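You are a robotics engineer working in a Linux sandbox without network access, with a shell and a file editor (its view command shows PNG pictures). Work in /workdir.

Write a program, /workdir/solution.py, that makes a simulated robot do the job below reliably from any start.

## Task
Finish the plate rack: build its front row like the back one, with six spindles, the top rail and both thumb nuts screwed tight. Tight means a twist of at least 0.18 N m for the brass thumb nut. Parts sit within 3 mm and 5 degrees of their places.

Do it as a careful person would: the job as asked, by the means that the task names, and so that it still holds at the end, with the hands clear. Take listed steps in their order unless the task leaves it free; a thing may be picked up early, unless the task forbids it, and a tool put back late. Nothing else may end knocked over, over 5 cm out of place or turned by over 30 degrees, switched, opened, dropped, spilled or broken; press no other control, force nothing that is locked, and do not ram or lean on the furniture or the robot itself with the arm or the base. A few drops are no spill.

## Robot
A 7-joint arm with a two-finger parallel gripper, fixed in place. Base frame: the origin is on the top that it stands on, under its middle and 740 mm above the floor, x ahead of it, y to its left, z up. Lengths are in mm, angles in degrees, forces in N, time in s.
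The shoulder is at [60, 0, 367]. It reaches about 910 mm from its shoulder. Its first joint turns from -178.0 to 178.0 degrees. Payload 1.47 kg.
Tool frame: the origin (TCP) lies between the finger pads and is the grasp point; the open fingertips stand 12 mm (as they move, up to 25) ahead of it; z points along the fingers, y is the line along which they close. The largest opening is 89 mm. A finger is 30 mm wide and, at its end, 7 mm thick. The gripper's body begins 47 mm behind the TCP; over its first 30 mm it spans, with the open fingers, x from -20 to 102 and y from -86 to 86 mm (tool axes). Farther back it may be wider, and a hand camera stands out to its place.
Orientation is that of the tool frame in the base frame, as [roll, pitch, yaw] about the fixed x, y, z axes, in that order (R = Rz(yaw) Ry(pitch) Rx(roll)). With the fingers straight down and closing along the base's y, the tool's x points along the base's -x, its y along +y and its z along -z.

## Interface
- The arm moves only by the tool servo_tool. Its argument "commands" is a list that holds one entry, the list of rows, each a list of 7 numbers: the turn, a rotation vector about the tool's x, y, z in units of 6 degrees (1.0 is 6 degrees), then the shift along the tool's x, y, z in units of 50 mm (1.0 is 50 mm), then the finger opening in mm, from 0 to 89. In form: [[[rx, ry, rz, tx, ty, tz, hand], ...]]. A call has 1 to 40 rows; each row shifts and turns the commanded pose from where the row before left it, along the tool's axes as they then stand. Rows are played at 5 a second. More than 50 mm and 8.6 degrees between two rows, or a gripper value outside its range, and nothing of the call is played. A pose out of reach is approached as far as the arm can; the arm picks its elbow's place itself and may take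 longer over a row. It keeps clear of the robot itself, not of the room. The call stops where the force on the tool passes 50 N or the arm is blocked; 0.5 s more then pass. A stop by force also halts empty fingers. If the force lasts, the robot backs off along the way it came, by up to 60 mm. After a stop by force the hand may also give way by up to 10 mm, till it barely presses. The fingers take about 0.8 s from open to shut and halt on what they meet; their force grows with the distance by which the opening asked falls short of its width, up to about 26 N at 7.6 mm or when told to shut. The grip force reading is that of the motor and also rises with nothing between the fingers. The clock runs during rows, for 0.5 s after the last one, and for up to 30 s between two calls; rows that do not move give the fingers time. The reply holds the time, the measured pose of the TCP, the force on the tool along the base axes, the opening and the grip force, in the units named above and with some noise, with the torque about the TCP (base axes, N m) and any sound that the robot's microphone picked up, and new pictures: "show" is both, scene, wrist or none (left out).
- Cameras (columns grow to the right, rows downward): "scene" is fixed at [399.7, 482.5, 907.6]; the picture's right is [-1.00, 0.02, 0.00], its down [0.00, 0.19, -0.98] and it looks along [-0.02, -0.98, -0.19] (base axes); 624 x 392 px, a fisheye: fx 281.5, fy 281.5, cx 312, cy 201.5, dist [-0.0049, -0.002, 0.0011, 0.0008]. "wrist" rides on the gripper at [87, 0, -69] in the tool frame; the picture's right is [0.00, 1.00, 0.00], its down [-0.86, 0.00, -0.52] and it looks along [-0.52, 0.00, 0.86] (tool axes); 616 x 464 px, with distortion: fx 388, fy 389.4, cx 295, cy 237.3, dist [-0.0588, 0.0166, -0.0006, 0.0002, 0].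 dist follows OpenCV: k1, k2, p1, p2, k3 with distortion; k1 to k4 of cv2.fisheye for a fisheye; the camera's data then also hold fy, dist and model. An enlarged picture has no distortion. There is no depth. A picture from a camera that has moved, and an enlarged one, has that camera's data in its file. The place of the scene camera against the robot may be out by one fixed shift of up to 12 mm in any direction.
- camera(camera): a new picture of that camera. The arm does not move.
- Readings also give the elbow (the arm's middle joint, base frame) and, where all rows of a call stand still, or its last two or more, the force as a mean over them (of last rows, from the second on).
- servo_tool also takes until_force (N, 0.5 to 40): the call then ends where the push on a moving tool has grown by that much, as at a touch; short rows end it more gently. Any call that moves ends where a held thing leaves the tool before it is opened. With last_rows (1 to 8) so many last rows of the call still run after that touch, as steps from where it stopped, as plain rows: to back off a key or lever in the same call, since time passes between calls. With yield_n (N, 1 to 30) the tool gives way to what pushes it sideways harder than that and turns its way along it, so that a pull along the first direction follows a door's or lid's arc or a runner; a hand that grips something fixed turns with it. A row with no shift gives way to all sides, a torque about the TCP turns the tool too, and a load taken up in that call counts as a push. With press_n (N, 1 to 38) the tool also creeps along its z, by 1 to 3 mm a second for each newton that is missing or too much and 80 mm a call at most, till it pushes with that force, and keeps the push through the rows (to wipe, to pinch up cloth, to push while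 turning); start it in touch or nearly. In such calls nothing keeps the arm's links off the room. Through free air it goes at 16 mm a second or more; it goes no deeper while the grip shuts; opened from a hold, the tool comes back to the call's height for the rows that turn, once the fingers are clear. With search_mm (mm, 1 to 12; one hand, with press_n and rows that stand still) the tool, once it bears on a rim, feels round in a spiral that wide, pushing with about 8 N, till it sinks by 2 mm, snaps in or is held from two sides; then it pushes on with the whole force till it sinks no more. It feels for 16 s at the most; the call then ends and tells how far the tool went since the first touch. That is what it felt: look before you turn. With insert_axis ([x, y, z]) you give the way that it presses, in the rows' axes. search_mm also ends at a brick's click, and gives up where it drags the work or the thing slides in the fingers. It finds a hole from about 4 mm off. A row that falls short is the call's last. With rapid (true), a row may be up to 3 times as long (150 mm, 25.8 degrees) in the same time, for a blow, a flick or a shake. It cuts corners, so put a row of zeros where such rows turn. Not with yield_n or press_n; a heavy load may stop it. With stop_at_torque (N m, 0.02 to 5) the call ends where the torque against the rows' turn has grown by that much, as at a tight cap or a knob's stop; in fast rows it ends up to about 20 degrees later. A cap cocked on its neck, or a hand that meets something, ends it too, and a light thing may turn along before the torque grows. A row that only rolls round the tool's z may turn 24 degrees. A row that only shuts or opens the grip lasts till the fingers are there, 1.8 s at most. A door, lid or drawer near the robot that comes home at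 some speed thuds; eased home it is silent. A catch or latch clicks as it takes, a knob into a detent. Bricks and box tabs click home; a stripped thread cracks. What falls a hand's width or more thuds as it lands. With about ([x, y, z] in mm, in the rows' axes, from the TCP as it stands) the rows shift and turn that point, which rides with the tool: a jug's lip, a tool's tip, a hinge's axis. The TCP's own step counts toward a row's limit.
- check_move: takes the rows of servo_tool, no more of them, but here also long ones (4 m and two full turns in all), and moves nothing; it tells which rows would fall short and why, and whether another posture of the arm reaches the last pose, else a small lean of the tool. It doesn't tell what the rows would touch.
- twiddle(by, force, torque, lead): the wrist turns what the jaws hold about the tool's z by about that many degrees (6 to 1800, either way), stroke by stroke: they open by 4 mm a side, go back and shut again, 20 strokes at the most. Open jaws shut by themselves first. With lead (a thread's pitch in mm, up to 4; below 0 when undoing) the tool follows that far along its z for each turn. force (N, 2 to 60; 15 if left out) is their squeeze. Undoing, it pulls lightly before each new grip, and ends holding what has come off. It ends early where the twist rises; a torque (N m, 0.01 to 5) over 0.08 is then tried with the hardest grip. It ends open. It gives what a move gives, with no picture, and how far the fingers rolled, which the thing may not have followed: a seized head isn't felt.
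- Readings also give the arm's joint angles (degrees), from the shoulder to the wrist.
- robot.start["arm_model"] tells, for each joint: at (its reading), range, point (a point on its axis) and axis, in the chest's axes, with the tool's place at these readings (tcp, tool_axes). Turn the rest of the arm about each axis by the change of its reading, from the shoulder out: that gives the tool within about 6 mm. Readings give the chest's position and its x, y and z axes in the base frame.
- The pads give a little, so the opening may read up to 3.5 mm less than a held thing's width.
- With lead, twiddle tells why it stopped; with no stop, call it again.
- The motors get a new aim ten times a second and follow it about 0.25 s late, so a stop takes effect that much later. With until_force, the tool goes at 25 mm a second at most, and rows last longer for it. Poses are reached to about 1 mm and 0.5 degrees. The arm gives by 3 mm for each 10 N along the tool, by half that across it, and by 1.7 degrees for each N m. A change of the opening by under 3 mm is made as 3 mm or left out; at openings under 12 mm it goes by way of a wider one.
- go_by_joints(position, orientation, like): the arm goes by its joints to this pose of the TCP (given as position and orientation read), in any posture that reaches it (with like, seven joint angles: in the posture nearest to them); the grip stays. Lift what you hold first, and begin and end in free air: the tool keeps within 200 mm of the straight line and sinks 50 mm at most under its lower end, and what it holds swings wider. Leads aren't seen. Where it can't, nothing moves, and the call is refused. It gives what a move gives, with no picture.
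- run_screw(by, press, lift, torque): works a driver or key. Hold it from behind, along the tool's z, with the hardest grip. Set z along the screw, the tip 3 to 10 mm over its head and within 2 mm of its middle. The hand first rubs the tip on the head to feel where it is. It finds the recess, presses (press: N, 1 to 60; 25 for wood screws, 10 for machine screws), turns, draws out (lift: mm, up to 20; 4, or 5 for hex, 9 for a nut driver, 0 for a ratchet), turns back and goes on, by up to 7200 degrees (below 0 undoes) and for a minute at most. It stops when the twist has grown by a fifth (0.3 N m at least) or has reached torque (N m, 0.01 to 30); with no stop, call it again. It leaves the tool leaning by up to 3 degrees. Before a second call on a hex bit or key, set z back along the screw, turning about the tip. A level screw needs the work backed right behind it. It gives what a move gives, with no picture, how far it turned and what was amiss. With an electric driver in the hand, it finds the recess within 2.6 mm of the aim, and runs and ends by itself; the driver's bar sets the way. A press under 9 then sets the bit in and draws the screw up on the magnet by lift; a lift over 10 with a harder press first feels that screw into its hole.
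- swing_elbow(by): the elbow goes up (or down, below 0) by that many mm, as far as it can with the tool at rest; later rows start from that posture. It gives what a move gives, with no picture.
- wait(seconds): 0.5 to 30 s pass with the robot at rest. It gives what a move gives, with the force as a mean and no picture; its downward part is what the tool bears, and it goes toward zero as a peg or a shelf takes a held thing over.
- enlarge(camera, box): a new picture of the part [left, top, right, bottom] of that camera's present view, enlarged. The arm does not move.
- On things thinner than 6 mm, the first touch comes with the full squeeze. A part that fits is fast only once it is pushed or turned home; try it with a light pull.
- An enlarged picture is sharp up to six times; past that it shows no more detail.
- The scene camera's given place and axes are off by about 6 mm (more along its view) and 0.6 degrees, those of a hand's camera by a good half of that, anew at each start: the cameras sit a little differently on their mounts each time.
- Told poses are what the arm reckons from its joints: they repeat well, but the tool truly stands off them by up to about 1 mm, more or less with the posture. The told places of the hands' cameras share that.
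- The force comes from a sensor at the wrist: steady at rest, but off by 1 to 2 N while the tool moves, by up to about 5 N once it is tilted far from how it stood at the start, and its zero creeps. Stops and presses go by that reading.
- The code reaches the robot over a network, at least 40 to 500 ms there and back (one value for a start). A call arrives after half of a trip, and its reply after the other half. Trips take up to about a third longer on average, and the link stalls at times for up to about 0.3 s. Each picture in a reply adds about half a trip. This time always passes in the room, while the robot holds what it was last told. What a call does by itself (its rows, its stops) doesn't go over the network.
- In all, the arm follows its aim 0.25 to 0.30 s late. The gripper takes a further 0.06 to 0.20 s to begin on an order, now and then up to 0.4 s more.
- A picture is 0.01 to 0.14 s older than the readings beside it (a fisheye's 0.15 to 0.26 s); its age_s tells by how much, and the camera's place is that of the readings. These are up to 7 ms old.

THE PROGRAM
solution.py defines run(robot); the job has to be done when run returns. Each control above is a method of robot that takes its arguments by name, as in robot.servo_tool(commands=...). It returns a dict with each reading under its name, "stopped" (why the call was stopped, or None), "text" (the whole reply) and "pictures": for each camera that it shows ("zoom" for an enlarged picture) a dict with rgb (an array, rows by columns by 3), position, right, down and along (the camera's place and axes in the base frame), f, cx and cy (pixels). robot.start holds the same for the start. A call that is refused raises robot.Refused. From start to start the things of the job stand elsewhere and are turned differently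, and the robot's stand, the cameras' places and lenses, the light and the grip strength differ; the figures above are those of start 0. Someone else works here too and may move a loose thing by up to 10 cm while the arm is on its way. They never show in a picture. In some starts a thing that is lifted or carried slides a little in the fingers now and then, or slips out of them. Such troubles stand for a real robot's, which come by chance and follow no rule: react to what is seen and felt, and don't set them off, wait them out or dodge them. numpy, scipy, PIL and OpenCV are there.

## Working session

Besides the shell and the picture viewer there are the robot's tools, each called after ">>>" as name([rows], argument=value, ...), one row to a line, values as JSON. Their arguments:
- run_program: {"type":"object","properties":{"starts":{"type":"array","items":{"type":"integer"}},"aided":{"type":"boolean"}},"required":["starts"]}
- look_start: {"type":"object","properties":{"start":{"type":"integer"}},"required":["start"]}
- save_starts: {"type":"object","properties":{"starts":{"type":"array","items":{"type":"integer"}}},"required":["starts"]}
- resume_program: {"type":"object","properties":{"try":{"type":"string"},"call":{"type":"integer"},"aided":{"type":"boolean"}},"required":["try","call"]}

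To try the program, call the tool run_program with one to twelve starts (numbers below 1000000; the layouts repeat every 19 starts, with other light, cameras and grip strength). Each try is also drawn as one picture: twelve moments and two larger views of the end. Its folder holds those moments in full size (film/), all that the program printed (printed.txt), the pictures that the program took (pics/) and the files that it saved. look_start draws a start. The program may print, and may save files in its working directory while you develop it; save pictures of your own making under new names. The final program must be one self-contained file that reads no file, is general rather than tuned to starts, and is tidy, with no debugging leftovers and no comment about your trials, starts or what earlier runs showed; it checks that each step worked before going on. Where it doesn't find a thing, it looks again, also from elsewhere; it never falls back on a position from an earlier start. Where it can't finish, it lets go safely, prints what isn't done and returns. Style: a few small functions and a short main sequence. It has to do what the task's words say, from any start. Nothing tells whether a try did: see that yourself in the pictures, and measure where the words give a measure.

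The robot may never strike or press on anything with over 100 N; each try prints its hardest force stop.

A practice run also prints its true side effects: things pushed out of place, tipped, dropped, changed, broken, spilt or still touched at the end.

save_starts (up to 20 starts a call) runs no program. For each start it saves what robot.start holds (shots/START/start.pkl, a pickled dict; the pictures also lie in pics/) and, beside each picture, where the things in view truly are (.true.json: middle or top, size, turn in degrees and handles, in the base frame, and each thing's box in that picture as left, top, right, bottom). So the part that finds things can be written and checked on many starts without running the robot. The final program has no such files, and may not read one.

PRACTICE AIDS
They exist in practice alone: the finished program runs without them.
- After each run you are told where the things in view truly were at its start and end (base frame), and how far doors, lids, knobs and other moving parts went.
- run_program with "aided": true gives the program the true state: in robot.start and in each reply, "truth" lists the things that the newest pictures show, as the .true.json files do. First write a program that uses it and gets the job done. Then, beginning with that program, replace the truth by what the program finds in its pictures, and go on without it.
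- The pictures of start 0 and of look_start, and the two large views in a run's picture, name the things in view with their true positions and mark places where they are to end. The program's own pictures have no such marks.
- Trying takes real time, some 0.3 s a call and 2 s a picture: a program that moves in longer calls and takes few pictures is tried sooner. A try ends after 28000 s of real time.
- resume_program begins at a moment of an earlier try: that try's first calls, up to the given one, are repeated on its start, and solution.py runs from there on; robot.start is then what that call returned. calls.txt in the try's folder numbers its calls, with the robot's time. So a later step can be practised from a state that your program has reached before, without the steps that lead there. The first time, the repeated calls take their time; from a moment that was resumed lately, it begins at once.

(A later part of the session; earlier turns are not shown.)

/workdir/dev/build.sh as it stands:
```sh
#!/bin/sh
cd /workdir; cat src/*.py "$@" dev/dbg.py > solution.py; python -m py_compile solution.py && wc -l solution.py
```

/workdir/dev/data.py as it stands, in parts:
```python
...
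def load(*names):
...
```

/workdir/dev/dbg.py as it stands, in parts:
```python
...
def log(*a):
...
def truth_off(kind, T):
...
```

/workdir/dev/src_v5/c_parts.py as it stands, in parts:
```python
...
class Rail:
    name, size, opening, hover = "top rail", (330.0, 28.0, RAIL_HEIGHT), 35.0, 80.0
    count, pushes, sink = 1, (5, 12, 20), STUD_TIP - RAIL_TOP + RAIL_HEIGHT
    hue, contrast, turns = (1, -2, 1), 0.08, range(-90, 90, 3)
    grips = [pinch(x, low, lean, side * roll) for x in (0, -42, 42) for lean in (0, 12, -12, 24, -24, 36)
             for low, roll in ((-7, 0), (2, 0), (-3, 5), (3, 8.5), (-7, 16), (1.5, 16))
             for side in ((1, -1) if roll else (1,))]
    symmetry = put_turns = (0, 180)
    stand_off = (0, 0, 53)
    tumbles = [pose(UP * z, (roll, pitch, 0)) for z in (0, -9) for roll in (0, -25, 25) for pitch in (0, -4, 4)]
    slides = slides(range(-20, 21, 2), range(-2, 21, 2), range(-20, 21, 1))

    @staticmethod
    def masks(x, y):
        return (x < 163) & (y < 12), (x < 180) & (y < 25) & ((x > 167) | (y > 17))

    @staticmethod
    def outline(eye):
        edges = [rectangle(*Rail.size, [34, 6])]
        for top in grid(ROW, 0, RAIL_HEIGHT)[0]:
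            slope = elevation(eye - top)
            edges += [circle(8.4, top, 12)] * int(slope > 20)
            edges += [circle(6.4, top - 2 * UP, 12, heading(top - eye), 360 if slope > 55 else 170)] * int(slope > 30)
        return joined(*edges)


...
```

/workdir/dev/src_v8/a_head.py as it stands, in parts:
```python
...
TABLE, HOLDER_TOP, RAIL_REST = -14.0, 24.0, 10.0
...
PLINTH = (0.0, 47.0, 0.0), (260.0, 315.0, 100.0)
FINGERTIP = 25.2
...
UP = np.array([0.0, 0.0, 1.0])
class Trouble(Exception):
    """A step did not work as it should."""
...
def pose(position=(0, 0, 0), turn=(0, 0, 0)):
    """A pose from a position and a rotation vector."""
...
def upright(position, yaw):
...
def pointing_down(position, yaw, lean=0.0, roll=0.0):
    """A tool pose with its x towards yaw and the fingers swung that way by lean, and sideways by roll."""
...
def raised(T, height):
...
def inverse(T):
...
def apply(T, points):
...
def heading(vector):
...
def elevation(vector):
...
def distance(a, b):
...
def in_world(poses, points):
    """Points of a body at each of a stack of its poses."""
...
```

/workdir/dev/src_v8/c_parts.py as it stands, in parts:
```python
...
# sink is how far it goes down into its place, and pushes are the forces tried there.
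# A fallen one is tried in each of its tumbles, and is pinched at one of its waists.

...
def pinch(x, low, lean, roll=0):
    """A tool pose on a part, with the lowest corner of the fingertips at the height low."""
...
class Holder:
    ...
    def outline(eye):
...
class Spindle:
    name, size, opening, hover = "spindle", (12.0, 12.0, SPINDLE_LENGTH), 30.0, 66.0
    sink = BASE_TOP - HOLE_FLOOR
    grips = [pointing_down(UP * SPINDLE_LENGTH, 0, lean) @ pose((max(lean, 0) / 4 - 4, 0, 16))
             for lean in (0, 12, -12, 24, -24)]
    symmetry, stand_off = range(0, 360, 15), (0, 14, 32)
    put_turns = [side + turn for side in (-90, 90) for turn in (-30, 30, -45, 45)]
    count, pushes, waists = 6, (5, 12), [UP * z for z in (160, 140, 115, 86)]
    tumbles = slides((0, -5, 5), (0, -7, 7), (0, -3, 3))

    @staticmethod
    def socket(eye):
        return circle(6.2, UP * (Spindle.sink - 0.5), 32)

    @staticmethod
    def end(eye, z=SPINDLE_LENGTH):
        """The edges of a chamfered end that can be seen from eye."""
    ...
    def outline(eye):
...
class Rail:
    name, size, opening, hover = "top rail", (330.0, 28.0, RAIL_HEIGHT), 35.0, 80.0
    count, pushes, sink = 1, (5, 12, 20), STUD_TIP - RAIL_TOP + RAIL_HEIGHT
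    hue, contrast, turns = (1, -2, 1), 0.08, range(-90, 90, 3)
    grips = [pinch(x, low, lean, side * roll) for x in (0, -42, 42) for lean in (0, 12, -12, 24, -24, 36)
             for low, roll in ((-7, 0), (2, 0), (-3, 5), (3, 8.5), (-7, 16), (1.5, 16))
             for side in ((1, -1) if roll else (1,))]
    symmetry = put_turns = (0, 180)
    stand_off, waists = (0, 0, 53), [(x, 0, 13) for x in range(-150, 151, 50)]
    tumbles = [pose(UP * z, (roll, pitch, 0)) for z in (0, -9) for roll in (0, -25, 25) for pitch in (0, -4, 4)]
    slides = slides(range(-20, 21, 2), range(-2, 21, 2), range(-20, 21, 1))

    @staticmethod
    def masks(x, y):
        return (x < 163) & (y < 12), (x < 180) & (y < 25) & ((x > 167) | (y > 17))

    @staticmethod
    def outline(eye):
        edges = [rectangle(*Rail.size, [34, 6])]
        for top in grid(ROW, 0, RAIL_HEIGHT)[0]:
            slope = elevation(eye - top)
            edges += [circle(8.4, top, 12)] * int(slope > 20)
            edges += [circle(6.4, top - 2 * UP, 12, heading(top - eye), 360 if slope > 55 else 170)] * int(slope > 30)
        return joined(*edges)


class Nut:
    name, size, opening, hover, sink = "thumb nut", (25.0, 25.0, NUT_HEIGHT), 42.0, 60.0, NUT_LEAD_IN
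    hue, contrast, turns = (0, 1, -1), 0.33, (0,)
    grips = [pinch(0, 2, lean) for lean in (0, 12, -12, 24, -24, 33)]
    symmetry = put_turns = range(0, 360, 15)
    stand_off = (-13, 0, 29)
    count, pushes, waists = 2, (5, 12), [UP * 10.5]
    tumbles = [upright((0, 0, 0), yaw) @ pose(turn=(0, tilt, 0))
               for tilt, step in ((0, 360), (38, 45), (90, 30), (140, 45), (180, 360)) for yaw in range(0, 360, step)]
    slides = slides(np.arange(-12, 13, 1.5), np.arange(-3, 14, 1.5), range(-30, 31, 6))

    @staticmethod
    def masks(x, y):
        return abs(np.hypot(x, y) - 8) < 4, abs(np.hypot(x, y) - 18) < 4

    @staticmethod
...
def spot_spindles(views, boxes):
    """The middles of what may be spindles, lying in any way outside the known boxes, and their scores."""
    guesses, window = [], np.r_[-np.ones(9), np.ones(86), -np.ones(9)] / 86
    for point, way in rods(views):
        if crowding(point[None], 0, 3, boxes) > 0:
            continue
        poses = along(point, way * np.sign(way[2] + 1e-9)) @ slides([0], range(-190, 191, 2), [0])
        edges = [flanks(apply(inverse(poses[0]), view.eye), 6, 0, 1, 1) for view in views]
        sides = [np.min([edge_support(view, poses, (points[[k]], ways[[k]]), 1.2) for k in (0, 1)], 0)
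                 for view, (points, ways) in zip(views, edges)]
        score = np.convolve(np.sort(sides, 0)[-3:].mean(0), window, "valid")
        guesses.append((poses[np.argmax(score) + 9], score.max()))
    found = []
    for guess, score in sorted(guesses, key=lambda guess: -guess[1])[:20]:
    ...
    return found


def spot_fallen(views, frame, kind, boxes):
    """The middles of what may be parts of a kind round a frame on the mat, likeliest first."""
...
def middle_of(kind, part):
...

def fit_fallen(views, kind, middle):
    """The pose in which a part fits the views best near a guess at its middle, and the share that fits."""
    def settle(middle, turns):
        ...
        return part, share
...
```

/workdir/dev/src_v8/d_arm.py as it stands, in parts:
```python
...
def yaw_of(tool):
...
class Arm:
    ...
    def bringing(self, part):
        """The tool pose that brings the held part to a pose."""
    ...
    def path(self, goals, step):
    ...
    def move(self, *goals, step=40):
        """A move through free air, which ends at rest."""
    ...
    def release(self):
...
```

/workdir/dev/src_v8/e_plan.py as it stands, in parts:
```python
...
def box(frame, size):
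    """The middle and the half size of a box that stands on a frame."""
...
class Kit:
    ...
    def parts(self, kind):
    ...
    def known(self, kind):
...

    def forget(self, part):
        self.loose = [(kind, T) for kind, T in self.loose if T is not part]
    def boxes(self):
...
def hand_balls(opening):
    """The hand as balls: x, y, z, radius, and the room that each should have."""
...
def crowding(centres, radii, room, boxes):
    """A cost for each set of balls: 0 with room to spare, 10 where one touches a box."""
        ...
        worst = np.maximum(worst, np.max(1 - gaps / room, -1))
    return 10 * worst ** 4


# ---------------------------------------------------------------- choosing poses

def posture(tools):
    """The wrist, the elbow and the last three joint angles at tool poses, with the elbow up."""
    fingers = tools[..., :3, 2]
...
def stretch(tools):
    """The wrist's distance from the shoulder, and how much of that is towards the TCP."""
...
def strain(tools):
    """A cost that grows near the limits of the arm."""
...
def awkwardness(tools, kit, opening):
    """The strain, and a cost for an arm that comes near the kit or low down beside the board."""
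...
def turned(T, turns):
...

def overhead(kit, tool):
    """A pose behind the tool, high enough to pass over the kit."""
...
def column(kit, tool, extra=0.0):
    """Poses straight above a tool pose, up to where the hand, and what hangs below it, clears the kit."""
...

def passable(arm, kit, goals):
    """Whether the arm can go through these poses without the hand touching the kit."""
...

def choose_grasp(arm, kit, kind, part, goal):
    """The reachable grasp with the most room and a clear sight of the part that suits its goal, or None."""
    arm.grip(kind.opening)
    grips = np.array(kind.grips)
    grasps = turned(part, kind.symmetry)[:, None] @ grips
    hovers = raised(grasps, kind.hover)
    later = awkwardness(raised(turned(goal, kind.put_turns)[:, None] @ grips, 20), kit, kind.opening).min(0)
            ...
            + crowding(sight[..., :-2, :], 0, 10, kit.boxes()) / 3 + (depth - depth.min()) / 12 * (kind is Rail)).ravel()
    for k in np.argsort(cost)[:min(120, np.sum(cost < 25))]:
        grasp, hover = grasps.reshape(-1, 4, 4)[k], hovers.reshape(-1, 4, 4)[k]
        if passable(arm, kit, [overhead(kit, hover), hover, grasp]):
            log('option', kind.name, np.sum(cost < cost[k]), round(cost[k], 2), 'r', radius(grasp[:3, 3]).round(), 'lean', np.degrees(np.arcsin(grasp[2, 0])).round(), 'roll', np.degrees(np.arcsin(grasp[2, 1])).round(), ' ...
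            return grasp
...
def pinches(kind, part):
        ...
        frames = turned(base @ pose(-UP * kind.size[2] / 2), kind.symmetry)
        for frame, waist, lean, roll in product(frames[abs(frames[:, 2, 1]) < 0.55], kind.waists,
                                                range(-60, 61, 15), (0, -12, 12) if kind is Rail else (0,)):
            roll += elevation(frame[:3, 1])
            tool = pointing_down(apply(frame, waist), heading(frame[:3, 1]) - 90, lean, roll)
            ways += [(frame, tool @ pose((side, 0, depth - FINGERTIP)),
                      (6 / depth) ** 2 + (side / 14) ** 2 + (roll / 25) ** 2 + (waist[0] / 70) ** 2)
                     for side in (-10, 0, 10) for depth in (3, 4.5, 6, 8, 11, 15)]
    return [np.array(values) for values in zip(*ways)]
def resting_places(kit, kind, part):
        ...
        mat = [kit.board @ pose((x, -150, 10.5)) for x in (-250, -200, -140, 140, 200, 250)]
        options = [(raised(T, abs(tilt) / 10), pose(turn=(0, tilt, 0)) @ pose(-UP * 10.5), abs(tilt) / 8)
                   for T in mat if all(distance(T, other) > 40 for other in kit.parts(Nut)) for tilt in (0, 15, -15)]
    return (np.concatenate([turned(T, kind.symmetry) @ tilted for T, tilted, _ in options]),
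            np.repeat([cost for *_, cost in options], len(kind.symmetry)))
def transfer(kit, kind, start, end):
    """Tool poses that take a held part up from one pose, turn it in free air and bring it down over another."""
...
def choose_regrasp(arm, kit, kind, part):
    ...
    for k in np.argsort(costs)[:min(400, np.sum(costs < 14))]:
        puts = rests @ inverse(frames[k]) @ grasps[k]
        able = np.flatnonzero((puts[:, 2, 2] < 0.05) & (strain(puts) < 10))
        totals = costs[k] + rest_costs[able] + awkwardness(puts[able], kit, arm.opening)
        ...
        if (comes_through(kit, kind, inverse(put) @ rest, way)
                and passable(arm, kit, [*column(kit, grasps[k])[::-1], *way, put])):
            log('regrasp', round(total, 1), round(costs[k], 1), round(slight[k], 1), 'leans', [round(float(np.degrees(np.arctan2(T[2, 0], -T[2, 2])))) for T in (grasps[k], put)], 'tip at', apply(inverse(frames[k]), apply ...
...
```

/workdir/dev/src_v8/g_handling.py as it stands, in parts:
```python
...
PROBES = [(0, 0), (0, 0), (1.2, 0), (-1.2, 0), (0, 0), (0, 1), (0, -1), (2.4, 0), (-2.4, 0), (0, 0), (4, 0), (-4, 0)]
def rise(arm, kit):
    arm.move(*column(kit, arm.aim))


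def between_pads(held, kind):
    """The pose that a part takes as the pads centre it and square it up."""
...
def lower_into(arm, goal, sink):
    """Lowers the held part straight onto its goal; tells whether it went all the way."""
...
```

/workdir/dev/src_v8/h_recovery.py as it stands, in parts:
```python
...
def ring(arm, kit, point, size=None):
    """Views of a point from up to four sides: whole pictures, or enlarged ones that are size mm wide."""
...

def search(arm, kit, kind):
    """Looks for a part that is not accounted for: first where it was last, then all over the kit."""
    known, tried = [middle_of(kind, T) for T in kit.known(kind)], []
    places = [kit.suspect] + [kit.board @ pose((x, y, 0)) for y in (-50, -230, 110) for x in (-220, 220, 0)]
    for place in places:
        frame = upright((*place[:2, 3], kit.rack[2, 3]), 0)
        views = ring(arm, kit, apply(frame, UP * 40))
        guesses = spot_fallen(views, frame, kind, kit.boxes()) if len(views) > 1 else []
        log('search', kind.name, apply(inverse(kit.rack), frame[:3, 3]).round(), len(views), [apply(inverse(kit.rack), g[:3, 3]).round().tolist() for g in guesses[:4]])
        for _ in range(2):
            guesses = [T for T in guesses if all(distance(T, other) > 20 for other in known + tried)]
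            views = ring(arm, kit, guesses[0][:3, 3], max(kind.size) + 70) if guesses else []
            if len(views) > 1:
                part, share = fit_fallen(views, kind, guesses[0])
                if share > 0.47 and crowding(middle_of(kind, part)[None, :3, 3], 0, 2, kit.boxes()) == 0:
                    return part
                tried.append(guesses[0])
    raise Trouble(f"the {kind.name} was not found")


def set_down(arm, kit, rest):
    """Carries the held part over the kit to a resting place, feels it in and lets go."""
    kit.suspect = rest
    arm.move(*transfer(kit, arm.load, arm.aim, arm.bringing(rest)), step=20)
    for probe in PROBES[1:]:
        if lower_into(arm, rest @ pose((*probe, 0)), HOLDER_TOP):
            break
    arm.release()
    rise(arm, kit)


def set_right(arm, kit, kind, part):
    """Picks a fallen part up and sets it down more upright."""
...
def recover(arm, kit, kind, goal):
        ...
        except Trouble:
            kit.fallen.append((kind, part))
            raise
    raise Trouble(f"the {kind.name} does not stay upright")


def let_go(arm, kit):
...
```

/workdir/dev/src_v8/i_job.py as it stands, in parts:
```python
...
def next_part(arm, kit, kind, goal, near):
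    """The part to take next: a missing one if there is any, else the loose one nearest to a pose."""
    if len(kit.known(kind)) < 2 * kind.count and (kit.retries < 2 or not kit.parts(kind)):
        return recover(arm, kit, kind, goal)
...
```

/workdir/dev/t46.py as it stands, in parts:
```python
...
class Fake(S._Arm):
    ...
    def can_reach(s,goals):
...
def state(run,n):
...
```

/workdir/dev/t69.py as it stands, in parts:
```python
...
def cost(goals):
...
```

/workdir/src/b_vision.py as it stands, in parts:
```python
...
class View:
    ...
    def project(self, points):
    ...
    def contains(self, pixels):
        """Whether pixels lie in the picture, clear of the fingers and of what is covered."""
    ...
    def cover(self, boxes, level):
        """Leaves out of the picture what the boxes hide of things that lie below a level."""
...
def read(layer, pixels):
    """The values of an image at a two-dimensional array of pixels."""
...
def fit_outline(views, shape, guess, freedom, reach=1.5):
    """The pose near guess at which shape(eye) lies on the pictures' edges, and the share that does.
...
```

```bash
cd /workdir; export OMP_NUM_THREADS=1; python - <<'E'
p='src/c_parts.py'; s=open(p).read()
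old=s[s.index('def fit_fallen('):]
new='''def fit_fallen(views, kind, middle, boxes):
    """The pose in which a part fits the views best near a guess at its middle, and how well it does."""
    def settle(middle, turns):
        part, freedom = middle @ pose(-UP * kind.size[2] / 2), (4, 4, 4, turns, turns, 3 * (kind is Rail) + 0.01)
        for reach in (4.0, 1.5):
            part, share = fit_outline(views, kind.outline, part, freedom, reach)
        shown = np.mean([view.contains(view.project(apply(part, kind.outline(UP * 400)[0]))) for view in views])
        return part, share * shown ** 0.3

    for view in views:
        view.cover(boxes, middle[2, 3] + 15)
    for _ in range(2):
        part, score = max((settle(middle @ T, 12 if kind is Nut else 3) for T in kind.tumbles), key=lambda fit: fit[1])
        middle = middle_of(kind, part)
    flat = upright(middle[:3, 3], heading(middle[:3, 0])) @ pose(turn=(180 * (middle[2, 2] < 0), 0, 0))
    level = settle(flat, 0.01)
    log('fallen', kind.name, round(score, 2), round(level[1], 2), 'tilt', round(90 - elevation(part[:3, 2]), 1), truth_off(kind, part))
    return level if level[1] > score - 0.05 and abs(part[2, 2]) > 0.98 else (part, score)
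'''
s=s.replace(old,new)
s=s.replace('''for lean in (0, 12, -12, 24, -24, 33)]
    symmetry = put_turns''','''for lean in (0, 12, -12, 24, -24, 33, 44, 55)]
    symmetry = put_turns''')
open(p,'w').write(s)

p='src/h_recovery.py'; s=open(p).read()
old=s[s.index('def search('):s.index('def set_down(')]
new='''def search(arm, kit, kind):
    """Looks for a part that is not accounted for: first where it was last, then all over the kit."""
    passed, fits = [middle_of(kind, T) for T in kit.known(kind)], [(None, 0.0)]
    places = [kit.suspect] + [kit.board @ pose((x, y, 0)) for y in (-50, -230, 110) for x in (-220, 220, 0)]
    for place in places:
        frame = upright((*place[:2, 3], kit.rack[2, 3]), 0)
        views = ring(arm, kit, apply(frame, UP * 40))
        guesses = spot_fallen(views, frame, kind, kit.boxes()) if len(views) > 1 else []
        log('search', kind.name, apply(inverse(kit.rack), frame[:3, 3]).round(), len(views), [apply(inverse(kit.rack), g[:3, 3]).round().tolist() for g in guesses[:4]])
        for _ in range(2):
            guesses = [T for T in guesses if all(distance(T, other) > 20 for other in passed)]
            views = ring(arm, kit, guesses[0][:3, 3], max(kind.size) + 70) if guesses else []
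            if len(views) > 1:
                part, score = fit_fallen(views, kind, guesses[0], kit.boxes())
                passed.append(guesses[0])
                fits += [(part, score)] * (not is_inside(middle_of(kind, part)[:3, 3], 2, kit.boxes()))
                if fits[-1][1] > 0.43:
                    return part
    part, score = max(fits, key=lambda fit: fit[1])
    if score < 0.33:
        raise Trouble(f"the {kind.name} was not found")
    return part


'''
s=s.replace(old,new)
open(p,'w').write(s)

p='src/c_parts.py'; s=open(p).read()
s=s.replace("        if crowding(point[None], 0, 3, boxes) > 0:","        if is_inside(point, 3, boxes):")
open(p,'w').write(s)

p='src/e_plan.py'; s=open(p).read()
s=s.replace('''    return 10 * worst ** 4

''','''    return 10 * worst ** 4


def is_inside(point, margin, boxes):
    return bool(crowding(point[None], 0, margin, boxes) > 0)

''')
old=s[s.index('def passable('):s.index('def choose_grasp(')]
new='''def hand_crowding(arm, kit, goals):
    """The crowding of the hand at each step of the way through these poses."""
    balls = hand_balls(arm.opening)
    return crowding(in_world(np.array(arm.path(goals, 10)), balls[:, :3]), *balls[:, 3:].T, kit.boxes())


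def passable(arm, kit, goals, margin):
    """Whether the arm can go through these poses, and margin lower, without the hand touching the kit."""
    return hand_crowding(arm, kit, goals).max() < 9 and arm.can_reach([*goals, raised(goals[-1], -margin)])


def way_up(arm, kit):
    """Poses that take the hand clear of the kit: straight up, or else back along itself."""
    ways = [column(kit, arm.aim)]
    if arm.aim[2, 2] < -0.5:
        ways += [[T, overhead(kit, T)] for T in (raised(arm.aim, height) for height in (60, 25, 0))]
    return min(ways, key=lambda way: max(hand_crowding(arm, kit, way).sum(), 5) + 20 * (not arm.can_reach(way)))


'''
s=s.replace(old,new)
s=s.replace('''    for k in np.argsort(cost)[:min(120, np.sum(cost < 25))]:
        grasp, hover = grasps.reshape(-1, 4, 4)[k], hovers.reshape(-1, 4, 4)[k]
        if passable(arm, kit, [overhead(kit, hover), hover, grasp]):
            log('option', kind.name, np.sum(cost < cost[k]), round(cost[k], 2),''','''    best = np.argsort(cost)[:min(120, np.sum(cost < 25))]
    for _, k, margin in sorted((cost[k] + 5 - margin / 2, k, margin) for k in best for margin in (10, 0)):
        grasp, hover = grasps.reshape(-1, 4, 4)[k], hovers.reshape(-1, 4, 4)[k]
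        if passable(arm, kit, [overhead(kit, hover), hover, grasp], margin):
            log('option', kind.name, np.sum(cost < cost[k]), round(cost[k], 2), 'margin', margin,''')
s=s.replace("[*column(kit, grasps[k])[::-1], *way, put])):","[*column(kit, grasps[k])[::-1], *way, put], 0)):")
open(p,'w').write(s)

p='src/g_handling.py'; s=open(p).read()
s=s.replace("    arm.move(*column(kit, arm.aim))\n","    arm.move(*way_up(arm, kit))\n")
open(p,'w').write(s)
E
cat > dev/t71.py <<'E'
"""nut grasp options near the robot"""
import sys; sys.path.insert(0,'dev')
from t46 import *
arm,kit,D=state('046_start170',420); arm.opening=42
part=kit.rack@pose((143,-140,0)); goal=kit.rack@pose((147,-60,184))
print(part[:3,3],kit.rack[:3,3])
for op in (42,34):
  for lean in (0,12,-12,24,-24,33,44,55,65):
    for roll in (0,10,-10,20,-20):
        g=turned(part,range(0,360,5))@pinch(0,2,lean,roll); h=raised(g,60)
        a,b=awkwardness(g,kit,op),awkwardness(h,kit,op); k=np.argmin(a+b)
        balls=hand_balls(op); c=in_world(g[k],balls[:,:3])
        if a[k]+b[k]<40: print(op,lean,roll,'yaw',round(yaw_of(g[k])),a[k].round(1),b[k].round(1),'strain',strain(g[k]).round(1),strain(h[k]).round(1),'crowd',crowding(c,*balls[:,3:].T,kit.boxes()).round(1),'plinth',(crowding(c,balls[:,3],25,[box(pose(PLINTH[0]),PLINTH[1])])/2).round(1),np.round(stretch(g[k])),np.round(posture(g[k])[2]))
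E
dev/build.sh; python dev/t71.py
```

```text
1748 solution.py
[204.8  14.   13.4] [342.8 158.9  13.4]
42 12 20 yaw 206 3.6 29.2 strain 3.2 25.5 crowd 0.3 plinth 0.0 [172. 160.] [ -67.   23. -118.]
42 12 -20 yaw 171 3.4 19.8 strain 2.9 19.2 crowd 0.5 plinth 0.0 [174. 162.] [ 61.  23. 118.]
42 -12 20 yaw -14 3.0 24.0 strain 2.9 22.0 crowd 0.1 plinth 0.0 [173. 160.] [ 66.  23. -62.]
42 -12 -20 yaw 236 15.5 17.1 strain 2.4 15.1 crowd 13.1 plinth 0.0 [176. 163.] [60. 23. 59.]
42 24 10 yaw 86 11.0 17.4 strain 9.4 15.1 crowd 1.4 plinth 0.2 [180. 164.] [  64.   25. -159.]
42 24 20 yaw 226 3.4 12.8 strain 1.7 11.9 crowd 1.7 plinth 0.0 [189. 168.] [ -54.   30. -137.]
42 24 -20 yaw 151 3.1 11.3 strain 1.6 9.0 crowd 1.5 plinth 0.0 [193. 173.] [ 49.  31. 138.]
42 -24 10 yaw 116 3.9 32.6 strain 2.4 26.9 crowd 0.4 plinth 1.1 [175. 158.] [-74.  25. -19.]
42 -24 -10 yaw 266 3.3 16.8 strain 1.7 14.4 crowd 1.4 plinth 0.2 [180. 164.] [64. 25. 21.]
42 -24 20 yaw -29 2.0 5.8 strain 0.5 3.5 crowd 1.5 plinth 0.0 [193. 173.] [ 49.  31. -42.]
42 -24 -20 yaw 251 1.5 4.7 strain 0.5 4.6 crowd 0.9 plinth 0.0 [192. 171.] [54. 31. 41.]
42 33 10 yaw 91 11.6 5.6 strain 11.3 5.3 crowd 0.3 plinth 0.1 [201. 173.] [  53.   33. -164.]
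42 33 -10 yaw -69 16.5 14.5 strain 13.5 9.6 crowd 0.6 plinth 2.5 [191. 160.] [-63.  33. 166.]
42 33 20 yaw 241 2.8 12.4 strain 2.2 9.6 crowd 0.2 plinth 0.4 [206. 170.] [ -50.   37. -144.]
42 33 -20 yaw 121 3.0 16.1 strain 2.1 13.7 crowd 0.7 plinth 0.2 [195. 156.] [ 58.  36. 142.]
42 44 10 yaw 96 14.1 6.5 strain 14.1 6.5 crowd 0.0 plinth 0.0 [239. 189.] [  43.   44. -168.]
42 44 -10 yaw -74 21.1 8.1 strain 16.5 6.7 crowd 1.0 plinth 3.6 [225. 168.] [-51.  42. 170.]
42 44 20 yaw 66 9.5 2.8 strain 7.2 2.8 crowd 1.7 plinth 0.5 [220. 150.] [  55.   44. -158.]
42 44 -20 yaw -59 9.1 2.4 strain 6.5 2.4 crowd 1.3 plinth 1.3 [226. 160.] [-52.  45. 157.]
42 55 10 yaw 106 15.8 10.2 strain 15.1 10.0 crowd 0.3 plinth 0.0 [291. 222.] [  33.   55. -169.]
42 55 -10 yaw 101 12.2 18.7 strain 10.4 18.6 crowd 0.0 plinth 1.3 [261. 170.] [ 43.  51. 163.]
42 55 20 yaw 86 9.3 4.1 strain 7.4 4.1 crowd 1.3 plinth 0.0 [279. 191.] [  39.   55. -159.]
42 55 -20 yaw 111 5.4 8.3 strain 4.5 8.3 crowd 0.0 plinth 0.2 [271. 179.] [ 39.  54. 153.]
42 65 10 yaw 101 25.2 13.3 strain 17.6 12.9 crowd 5.7 plinth 0.0 [321. 216.] [  32.   63. -171.]
42 65 -10 yaw 101 15.3 17.8 strain 11.9 17.2 crowd 0.2 plinth 0.6 [304. 184.] [ 36.  60. 165.]
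42 65 20 yaw 261 10.0 13.4 strain 5.8 8.4 crowd 0.6 plinth 3.6 [314. 200.] [ -32.   63. -155.]
42 65 -20 yaw 106 9.4 8.8 strain 5.3 8.1 crowd 0.8 plinth 0.4 [307. 185.] [ 34.  62. 155.]
34 12 20 yaw 206 3.6 29.2 strain 3.2 25.5 crowd 0.3 plinth 0.0 [172. 160.] [ -67.   23. -118.]
34 12 -20 yaw 171 3.4 19.8 strain 2.9 19.2 crowd 0.5 plinth 0.0 [174. 162.] [ 61.  23. 118.]
34 -12 20 yaw -14 3.0 24.0 strain 2.9 22.0 crowd 0.1 plinth 0.0 [173. 160.] [ 66.  23. -62.]
34 -12 -20 yaw 236 15.5 17.1 strain 2.4 15.1 crowd 13.1 plinth 0.0 [176. 163.] [60. 23. 59.]
34 24 10 yaw 86 10.6 17.4 strain 9.4 15.1 crowd 1.3 plinth 0.0 [180. 164.] [  64.   25. -159.]
34 24 20 yaw 226 3.4 12.5 strain 1.7 11.9 crowd 1.7 plinth 0.0 [189. 168.] [ -54.   30. -137.]
34 24 -20 yaw 151 2.4 11.3 strain 1.6 9.0 crowd 0.8 plinth 0.0 [193. 173.] [ 49.  31. 138.]
34 -24 10 yaw 116 3.0 29.2 strain 2.4 26.9 crowd 0.1 plinth 0.6 [175. 158.] [-74.  25. -19.]
34 -24 -10 yaw 266 3.0 16.8 strain 1.7 14.4 crowd 1.3 plinth 0.0 [180. 164.] [64. 25. 21.]
34 -24 20 yaw -29 1.3 5.8 strain 0.5 3.5 crowd 0.8 plinth 0.0 [193. 173.] [ 49.  31. -42.]
34 -24 -20 yaw 251 1.5 4.7 strain 0.5 4.6 crowd 0.9 plinth 0.0 [192. 171.] [54. 31. 41.]
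34 33 10 yaw 91 11.5 5.6 strain 11.3 5.3 crowd 0.2 plinth 0.0 [201. 173.] [  53.   33. -164.]
34 33 -10 yaw -69 14.7 11.6 strain 13.5 9.6 crowd 0.1 plinth 1.1 [191. 160.] [-63.  33. 166.]
34 33 20 yaw 241 2.4 10.6 strain 2.2 9.6 crowd 0.0 plinth 0.1 [206. 170.] [ -50.   37. -144.]
34 33 -20 yaw 126 2.6 12.8 strain 2.1 11.1 crowd 0.5 plinth 0.0 [201. 163.] [ 54.  37. 143.]
34 44 10 yaw 101 13.6 7.0 strain 13.3 6.6 crowd 0.4 plinth 0.0 [245. 199.] [  39.   44. -167.]
34 44 -10 yaw -74 18.6 7.3 strain 16.5 6.7 crowd 0.2 plinth 1.9 [225. 168.] [-51.  42. 170.]
34 44 20 yaw 66 9.2 2.8 strain 7.2 2.8 crowd 1.7 plinth 0.2 [220. 150.] [  55.   44. -158.]
34 44 -20 yaw -59 8.4 2.4 strain 6.5 2.4 crowd 1.3 plinth 0.6 [226. 160.] [-52.  45. 157.]
34 55 10 yaw 106 15.8 10.1 strain 15.1 10.0 crowd 0.3 plinth 0.0 [291. 222.] [  33.   55. -169.]
34 55 -10 yaw 101 11.4 18.7 strain 10.4 18.6 crowd 0.0 plinth 0.5 [261. 170.] [ 43.  51. 163.]
34 55 20 yaw 86 9.1 4.1 strain 7.4 4.1 crowd 1.2 plinth 0.0 [279. 191.] [  39.   55. -159.]
34 55 -20 yaw 106 5.3 8.1 strain 4.1 8.0 crowd 0.0 plinth 0.7 [263. 164.] [ 42.  53. 151.]
34 65 10 yaw 266 15.9 19.5 strain 12.7 17.8 crowd 1.1 plinth 2.0 [311. 198.] [ -34.   61. -166.]
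34 65 -10 yaw 96 15.0 17.2 strain 10.9 16.5 crowd 0.2 plinth 1.2 [296. 167.] [ 39.  59. 164.]
34 65 20 yaw 261 7.7 10.3 strain 5.8 8.4 crowd 0.1 plinth 1.8 [314. 200.] [ -32.   63. -155.]
34 65 -20 yaw 106 9.1 8.6 strain 5.3 8.1 crowd 0.8 plinth 0.1 [307. 185.] [ 34.  62. 155.]
```

```bash
cd /workdir; export OMP_NUM_THREADS=1; python - <<'E'
p='src/c_parts.py'; s=open(p).read()
s=s.replace("(0, 12, -12, 24, -24, 33, 44, 55)]","(0, 12, -12, 24, -24, 33)]")
s=s.replace("# A fallen one is tried in each of its tumbles, and is pinched at one of its waists.","# A fallen one is tried in each of its tumbles, and is pinched at one of its waists with one of its rolls.")
s=s.replace('''    count, pushes, waists = 6, (5, 12), [UP * z for z in (160, 140, 115, 86)]
''','''    count, pushes = 6, (5, 12)
    waists, rolls = [UP * z for z in (160, 140, 115, 86)], (0,)
''')
s=s.replace('''    stand_off, waists = (0, 0, 53), [(x, 0, 13) for x in range(-150, 151, 50)]
''','''    stand_off = (0, 0, 53)
    waists, rolls = [(x, 0, 13) for x in range(-150, 151, 50)], (0, -12, 12)
''')
s=s.replace('''    count, pushes, waists = 2, (5, 12), [UP * 10.5]
''','''    count, pushes = 2, (5, 12)
    waists, rolls = [UP * 10.5], (0, -10, 10, -20, 20)
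''')
open(p,'w').write(s)
p='src/e_plan.py'; s=open(p).read()
s=s.replace('''        for frame, waist, lean, roll in product(frames[abs(frames[:, 2, 1]) < 0.55], kind.waists,
                                                range(-60, 61, 15), (0, -12, 12) if kind is Rail else (0,)):
            roll += elevation(frame[:3, 1])
            tool = pointing_down(apply(frame, waist), heading(frame[:3, 1]) - 90, lean, roll)
            ways += [(frame, tool @ pose((side, 0, depth - FINGERTIP)),
                      (6 / depth) ** 2 + (side / 14) ** 2 + (roll / 25) ** 2 + (waist[0] / 70) ** 2)
''','''        frames = frames[abs(frames[:, 2, 1]) < 0.55]
        for frame, waist, lean, skew in product(frames, kind.waists, range(-60, 61, 15), kind.rolls):
            roll = elevation(frame[:3, 1]) + skew
            tool = pointing_down(apply(frame, waist), heading(frame[:3, 1]) - 90, lean, roll)
            ways += [(frame, tool @ pose((side, 0, depth - FINGERTIP)),
                      (6 / depth) ** 2 + (side / 14) ** 2 + (roll / 25) ** 2 + abs(skew) / 10 + (waist[0] / 70) ** 2)
''')
s=s.replace('''        options = [(raised(T, abs(tilt) / 10), pose(turn=(0, tilt, 0)) @ pose(-UP * 10.5), abs(tilt) / 8)
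                   for T in mat if all(distance(T, other) > 40 for other in kit.parts(Nut)) for tilt in (0, 15, -15)]
''','''        options = [(raised(T, abs(tilt) / 10), pose(turn=(0, tilt, 0)) @ pose(-UP * 10.5), abs(tilt) / 8 + later)
                   for T in mat if all(distance(T, other) > 40 for other in kit.parts(Nut))
                   for later in [awkwardness(grasps_on(Nut, raised(T, 20)), kit, Nut.opening).min()]
                   for tilt in (0, 15, -15)]
''')
s=s.replace('''def overhead(kit, tool):''','''def grasps_on(kind, part):
    return turned(part, kind.symmetry)[:, None] @ kind.grips


def overhead(kit, tool):''')
s=s.replace('''    grips = np.array(kind.grips)
    grasps = turned(part, kind.symmetry)[:, None] @ grips
''','''    grips, grasps = np.array(kind.grips), grasps_on(kind, part)
''')
s=s.replace("        puts = rests @ inverse(frames[k]) @ grasps[k]\n","        puts = rests @ inverse(between_pads(inverse(grasps[k]) @ frames[k], kind))\n")
open(p,'w').write(s)
E
python dev/resume.py '046_start170' 388 'kit.suspect=arm.tool
let_go(arm, kit)
kit.retries=1
put_on_top(arm, kit, Nut, pose((POST, FRONT, STUD_TIP - NUT_LEAD_IN)))
log("AFTER", odd_things())
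rise(arm, kit)
persist(arm, kit, screw_down)'; sed -n 1,3p runs/046_start170/calls.txt; grep -n "^38[5-9]" runs/046_start170/calls.txt | cut -c1-150
```

```text
1767 solution.py
/workdir/runs/046_start170 ['play', 'grip', 'close_on', 'take', 'put_on_top', 'persist'] servo_tool
1 1.9 s servo_tool
2 8.1 s servo_tool
3 9.4 s swing_elbow
385:385 794.1 s servo_tool
386:386 795.5 s servo_tool
387:387 798.4 s servo_tool
388:388 800.2 s servo_tool
389:389 801.9 s servo_tool
```

>>> resume_program(try="046_start170", call=388, aided=true)

```text
start 170: the program ran to its end; ended at 1222 s after 142 calls; force stops 0; side effects: none; picture: runs/047_start170/film.png
truly, at the start (base frame, mm): plate rack middle [344.0, 158.0, 111.0], turned -89.0 degrees; maple spindle middle [266.0, 398.0, 100.0], turned -89.0 degrees; maple spindle middle [336.0, 398.0, 100.0], turned -89.0 degrees; maple spindle middle [406.0, 399.0, 100.0], turned -89.0 degrees; maple spindle middle [271.0, -82.0, 100.0], turned -89.0 degrees; maple spindle middle [341.0, -82.0, 100.0], turned -89.0 degrees; maple spindle middle [411.0, -81.0, 100.0], turned -89.0 degrees; walnut top rail middle [189.0, 157.0, 33.0], turned -89.0 degrees; brass thumb nut middle [198.0, 412.0, 22.0], turned 54.0 degrees; brass thumb nut middle [196.0, -83.0, 22.0], turned -89.0 degrees; plate rack kit board middle [309.0, 158.0, 19.0], turned -89.0 degrees
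truly, at the end (base frame, mm): plate rack middle [342.0, 158.0, 111.0], turned -89.0 degrees; maple spindle middle [282.0, 220.0, 104.0], turned -104.0 degrees; maple spindle middle [282.0, 178.0, 104.0], turned -102.0 degrees; maple spindle middle [281.0, 262.0, 104.0], turned -89.0 degrees; maple spindle middle [283.0, 94.0, 104.0], turned -44.0 degrees; maple spindle middle [282.0, 136.0, 104.0], turned -45.0 degrees; maple spindle middle [283.0, 52.0, 104.0], turned -30.0 degrees; walnut top rail middle [282.0, 157.0, 183.0], turned -89.0 degrees; brass thumb nut middle [281.0, 304.0, 200.0], turned 38.0 degrees; brass thumb nut middle [284.0, 10.0, 200.0], turned -15.0 degrees; plate rack kit board middle [309.0, 158.0, 19.0], turned -89.0 degrees
end 140 1222.2
```

```bash
cd /workdir; cut -c1-260 runs/047_start170/log.txt
```

```text
[8 813s] recheck marks 6
[8 813s] recheck 6 0.02 [-0.  -0.2 -0. ] [0. 0. 0.]
[21 832s] search thumb nut [ 245. -142.    0.] 4 [[143.0, -140.0, 9.0], [146.0, -139.0, 17.0], [140.0, -142.0, 2.0], [138.0, -143.0, -5.0]]
[34 854s] fallen thumb nut 0.57 0.54 tilt 3.0 true-seen [-0.1 -0.2 -0.4] tilt 0
[36 862s] regrasp options 265 795
[37 862s] regrasp 6.6 6.3 3.4 leans [-45, -45] tip at [-10.3   0.7  14.3] rest [-250.8 -148.4    0. ] 0 [13. 82. 12.]
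[44 890s] touched -0.9549432700751055
[54 920s] lowered thumb nut True 0.2 [-0.7, -0.1, 0.7]
[72 944s] search thumb nut [-251. -148.    0.] 4 [[-251.0, -147.0, 9.0], [-252.0, -147.0, 17.0], [-249.0, -147.0, 2.0], [-252.0, -147.0, 25.0]]
[87 968s] fallen thumb nut 0.75 0.77 tilt 1.7 true-seen [-0.  -0.7 -0.1] tilt 0
[89 974s] option thumb nut 0 0.12 margin 10 r 432.0 lean -12.0 roll -0.0 at [ 0. -0.  5.] span 405.0 [14. 32. 27.]
[91 975s] option thumb nut 0 0.12 margin 10 r 432.0 lean -12.0 roll -0.0 at [ 0. -0.  5.] span 405.0 [14. 32. 27.]
[95 982s] hover thumb nut 0.93 [0.3 0.1 0. ]
[102 999s] held thumb nut 0.91 [-0.5 -0.1  0. ] [-0.   0.7  0. ] true-seen [ 0.1  0.5 -0.3] tilt 1
[103 999s] socket 0.88 [-0.7 -0.5  0. ]
[105 1005s] lowered thumb nut True 0.6 [-0.5, -0.2, 1.0]
[108 1008s] confirm thumb nut 0.97 [-0.9  0.1  0.1] true-seen [0.7 0.3 0.5] tilt 0
[108 1008s] AFTER [('rail', [1.0, -61.0, 170.0], 0, 0), ('nut', [-147.0, -60.0, 187.0], 127, 0), ('nut', [147.0, -61.0, 193.0], 89, 0)]
[120 1086s]   ! twiddle ['screw', 'screw_down', 'persist']  {'fingers rolled': '1060.0'} [284.0, 10.8, 223.4] 38.4 
[123 1161s]   ! twiddle ['screw', 'screw_down', 'persist']  {'fingers rolled': '1030.0'} [283.7, 10.6, 221.2] 38.8 
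[129 1186s]   ! twiddle ['screw', 'screw_down', 'persist'] the twist at the wrist rose to the torque asked for {'fingers rolled': '84.0'} [283.9, 10.8, 220.1] 39.6 
[135 1219s]   ! twiddle ['screw', 'screw_down', 'persist']  {'fingers rolled': '240.0'} [285.2, 9.9, 220.2] 39.2 
```

```bash
cd /workdir; export OMP_NUM_THREADS=1; python dev/resume.py '046_start157' 84 'kit.suspect=arm.tool
arm.opening=0
let_go(arm, kit)
persist(arm, kit, fit_spindle, ROW[2])
log("AFTER", odd_things())'; python - <<'E'
import pickle
D=pickle.load(open('/workdir/runs/046_start157/calls.pkl','rb')); k=D['calls'][84]['kit']; print([(a,b[:3,3]) for a,b in k['fitted'][9:]], [a for a,b in k['loose']])
E
```

```text
1765 solution.py
/workdir/runs/046_start157 ['play', 'move', 'carry_spindle', 'fit_spindle', 'persist'] servo_tool
[('@Spindle', array([-21., -60.,   4.]))] ['@Spindle', '@Nut', '@Spindle', '@Spindle', '@Spindle', '@Nut', '@Rail']
```

```bash
cd /workdir; export OMP_NUM_THREADS=1; python dev/resume.py '046_start157' 84 'kit.suspect=arm.tool
arm.opening=0
let_go(arm, kit)
persist(arm, kit, fit_spindle, ROW[1])
log("AFTER", odd_things())'
```

```text
1765 solution.py
/workdir/runs/046_start157 ['play', 'move', 'carry_spindle', 'fit_spindle', 'persist'] servo_tool
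```

>>> resume_program(try="046_start157", call=84, aided=true)

```text
start 157: the program ran to its end; ended at 333 s after 145 calls; force stops 0; side effects: none; picture: runs/048_start157/film.png
truly, at the start (base frame, mm): plate rack middle [401.0, -331.0, 111.0], turned 180.0 degrees; maple spindle middle [641.0, -257.0, 100.0], turned 180.0 degrees; maple spindle middle [641.0, -327.0, 100.0], turned 180.0 degrees; maple spindle middle [641.0, -397.0, 100.0], turned 180.0 degrees; maple spindle middle [161.0, -255.0, 100.0], turned 180.0 degrees; maple spindle middle [161.0, -325.0, 100.0], turned 180.0 degrees; maple spindle middle [161.0, -395.0, 100.0], turned 180.0 degrees; walnut top rail middle [401.0, -176.0, 33.0], turned 180.0 degrees; brass thumb nut middle [641.0, -182.0, 22.0], turned 180.0 degrees; brass thumb nut middle [161.0, -180.0, 22.0], turned 180.0 degrees; plate rack kit board middle [401.0, -296.0, 19.0], turned 180.0 degrees
truly, at the end (base frame, mm): plate rack middle [401.0, -331.0, 111.0], turned 180.0 degrees; maple spindle middle [464.0, -271.0, 104.0], turned 144.0 degrees; maple spindle middle [422.0, -271.0, 104.0], turned 166.0 degrees; maple spindle middle [640.0, -397.0, 100.0], turned 180.0 degrees; maple spindle middle [161.0, -255.0, 100.0], turned 180.0 degrees; maple spindle middle [161.0, -325.0, 100.0], turned 180.0 degrees; maple spindle middle [161.0, -395.0, 100.0], turned 180.0 degrees; walnut top rail middle [401.0, -176.0, 33.0], turned 180.0 degrees; brass thumb nut middle [641.0, -182.0, 22.0], turned 180.0 degrees; brass thumb nut middle [161.0, -180.0, 22.0], turned 180.0 degrees; plate rack kit board middle [401.0, -296.0, 19.0], turned 180.0 degrees
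end 143 332.8
```

```bash
cd /workdir; cut -c1-260 runs/048_start157/log.txt | head -60
```

```text
[6 122s] HOLE free
[21 140s] search spindle [-192.   -2.    0.] 4 [[-121.0, 8.0, 29.0], [-121.0, 8.0, 29.0], [-121.0, 8.0, 29.0], [-121.0, 8.0, 29.0]]
[34 158s] fallen spindle 0.49 0.06 tilt 90.0 true-seen [ 1.2 -0.1  0.1] tilt 90
[35 164s] regrasp options 134 402
[36 164s] regrasp 1.2 0.6 0.6 leans [-15, 75] tip at [  7.7   0.  157.9] rest [-239.7   -4.9   -0. ] 0 [-73.  86. 131.]
[45 198s] lowered spindle True 24.1 [0.1, 0.3, 0.9]
[51 207s] lowered spindle True 24.3 [-0.2, 0.0, 0.4]
[54 211s] lowered spindle True 23.9 [-0.1, 0.2, 0.2]
[60 219s] lowered spindle True 23.9 [0.0, 0.2, 1.1]
[64 225s] lowered spindle True 24.0 [-0.3, 0.4, 1.2]
[66 229s] lowered spindle True 24.0 [0.0, 0.2, 0.5]
[69 233s] lowered spindle True 23.9 [-0.2, 0.2, 1.2]
[74 244s] lowered spindle True 0.1 [0.1, 0.1, 0.5]
[91 267s] search spindle [-240.   -5.    0.] 4 [[-240.0, -6.0, 87.0], [-240.0, -6.0, 87.0], [-283.0, -70.0, -115.0]]
[104 286s] fallen spindle 0.42 0.43 tilt 2.1 true-seen [-0.7 -2.7 -0.9] tilt 180
[106 291s] option spindle 0 0.01 margin 10 r 661.0 lean 0.0 roll 0.0 at [ -1.  -4. 131.] span 587.0 [-0. 59.  6.]
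[108 293s] option spindle 0 0.01 margin 10 r 661.0 lean 0.0 roll 0.0 at [ -1.  -4. 131.] span 587.0 [-0. 59.  6.]
[111 298s] hover spindle 0.5 [ 1.   0.4 -0. ]
[131 319s] held spindle 0.73 [0.8] [-0.6  0.  -1.3] true-seen [ 0.2 -0.5 -0.1] tilt 180
[132 319s] socket 0.94 [ 0.  -0.4 -0. ]
[135 327s] lowered spindle True -0.1 [0.1, 0.4, 1.2]
[138 330s] confirm spindle 0.74 [-0.7  0.4  0.1] true-seen [ 1.6 -0.9  0.3] tilt 180
[143 333s] AFTER [('spindle', [-64.0, -59.0, 90.0], -36, 180), ('rail', [-0.0, -154.0, 19.0], 0, 0), ('nut', [-240.0, -149.0, 8.0], 0, 0), ('nut', [240.0, -149.0, 8.0], 0, 0)]
```

```bash
cd /workdir; export OMP_NUM_THREADS=1; python - <<'E'
p='src/h_recovery.py'; s=open(p).read()
old=s[s.index('def set_down('):s.index('def set_right(')]
new='''def set_down(arm, kit, rest):
    """Carries the held part over the kit to a resting place, feels it in and lets go."""
    kind, kit.suspect = arm.load, rest
    arm.move(*transfer(kit, kind, arm.aim, arm.bringing(rest)), step=20)
    seated = any(lower_into(arm, rest @ pose((*probe, 0)), HOLDER_TOP) for probe in PROBES[1:])
    arm.release()
    rise(arm, kit)
    if seated and elevation(rest[:3, 2]) > 89:
        kit.loose.append((kind, rest))


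'''
s=s.replace(old,new)
s=s.replace('''            kit.fallen.append((kind, part))
            raise
''','''            kit.fallen.append((kind, part))
            raise
        if not kit.lacks(kind):
            return kit.parts(kind)[-1]
''')
open(p,'w').write(s)
p='src/e_plan.py'; s=open(p).read()
s=s.replace('''    def forget(self, part):''','''    def lacks(self, kind):
        return len(self.known(kind)) < 2 * kind.count

    def forget(self, part):''')
open(p,'w').write(s)
p='src/i_job.py'; s=open(p).read()
s=s.replace("if len(kit.known(kind)) < 2 * kind.count and (","if kit.lacks(kind) and (")
open(p,'w').write(s)
E
python dev/resume.py '046_start160' 351 'kit.suspect=arm.tool
arm.opening=0
let_go(arm, kit)
persist(arm, kit, put_on_top, Nut, pose((POST, FRONT, STUD_TIP - NUT_LEAD_IN)))
log("AFTER", odd_things())'
```

```text
1770 solution.py
/workdir/runs/046_start160 ['play', 'grip', 'close_on', 'take', 'put_on_top', 'persist'] servo_tool
```

>>> resume_program(try="046_start160", call=351, aided=true)

```text
start 160: the program ran to its end; ended at 1069 s after 298 calls; force stops 0; side effects: none; picture: runs/049_start160/film.png
truly, at the start (base frame, mm): plate rack middle [350.0, 112.0, 111.0], turned -89.0 degrees; maple spindle middle [272.0, 351.0, 100.0], turned -89.0 degrees; maple spindle middle [342.0, 352.0, 100.0], turned -89.0 degrees; maple spindle middle [412.0, 353.0, 100.0], turned -89.0 degrees; maple spindle middle [279.0, -129.0, 100.0], turned -89.0 degrees; maple spindle middle [349.0, -128.0, 100.0], turned -89.0 degrees; maple spindle middle [419.0, -127.0, 100.0], turned -89.0 degrees; walnut top rail middle [195.0, 109.0, 33.0], turned -89.0 degrees; brass thumb nut middle [182.0, 330.0, 22.0], turned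 -5.0 degrees; brass thumb nut middle [204.0, -131.0, 22.0], turned -89.0 degrees; plate rack kit board middle [315.0, 111.0, 19.0], turned -89.0 degrees
truly, at the end (base frame, mm): plate rack middle [350.0, 111.0, 111.0], turned -89.0 degrees; maple spindle middle [288.0, 173.0, 104.0], turned -119.0 degrees; maple spindle middle [289.0, 131.0, 104.0], turned -96.0 degrees; maple spindle middle [288.0, 215.0, 104.0], turned -89.0 degrees; maple spindle middle [291.0, 47.0, 104.0], turned -28.0 degrees; maple spindle middle [290.0, 89.0, 104.0], turned -28.0 degrees; maple spindle middle [292.0, 5.0, 104.0], turned -29.0 degrees; walnut top rail middle [290.0, 110.0, 183.0], turned -89.0 degrees; brass thumb nut middle [287.0, 257.0, 200.0], turned -54.0 degrees; brass thumb nut middle [235.0, -48.0, 22.0], turned -89.0 degrees; plate rack kit board middle [315.0, 111.0, 19.0], turned -89.0 degrees
Trouble: the fingers met something on their way to the thumb nut.
Trouble: the fingers met something on their way to the thumb nut.
Trouble: the fingers met something on their way to the thumb nut.
Trouble: the fingers met something on their way to the thumb nut.
Trouble: the fingers met something on their way to the thumb nut.
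Trouble: the fingers met something on their way to the thumb nut.
<run_path>.Trouble: 6 attempts failed
end 296 1068.6
```

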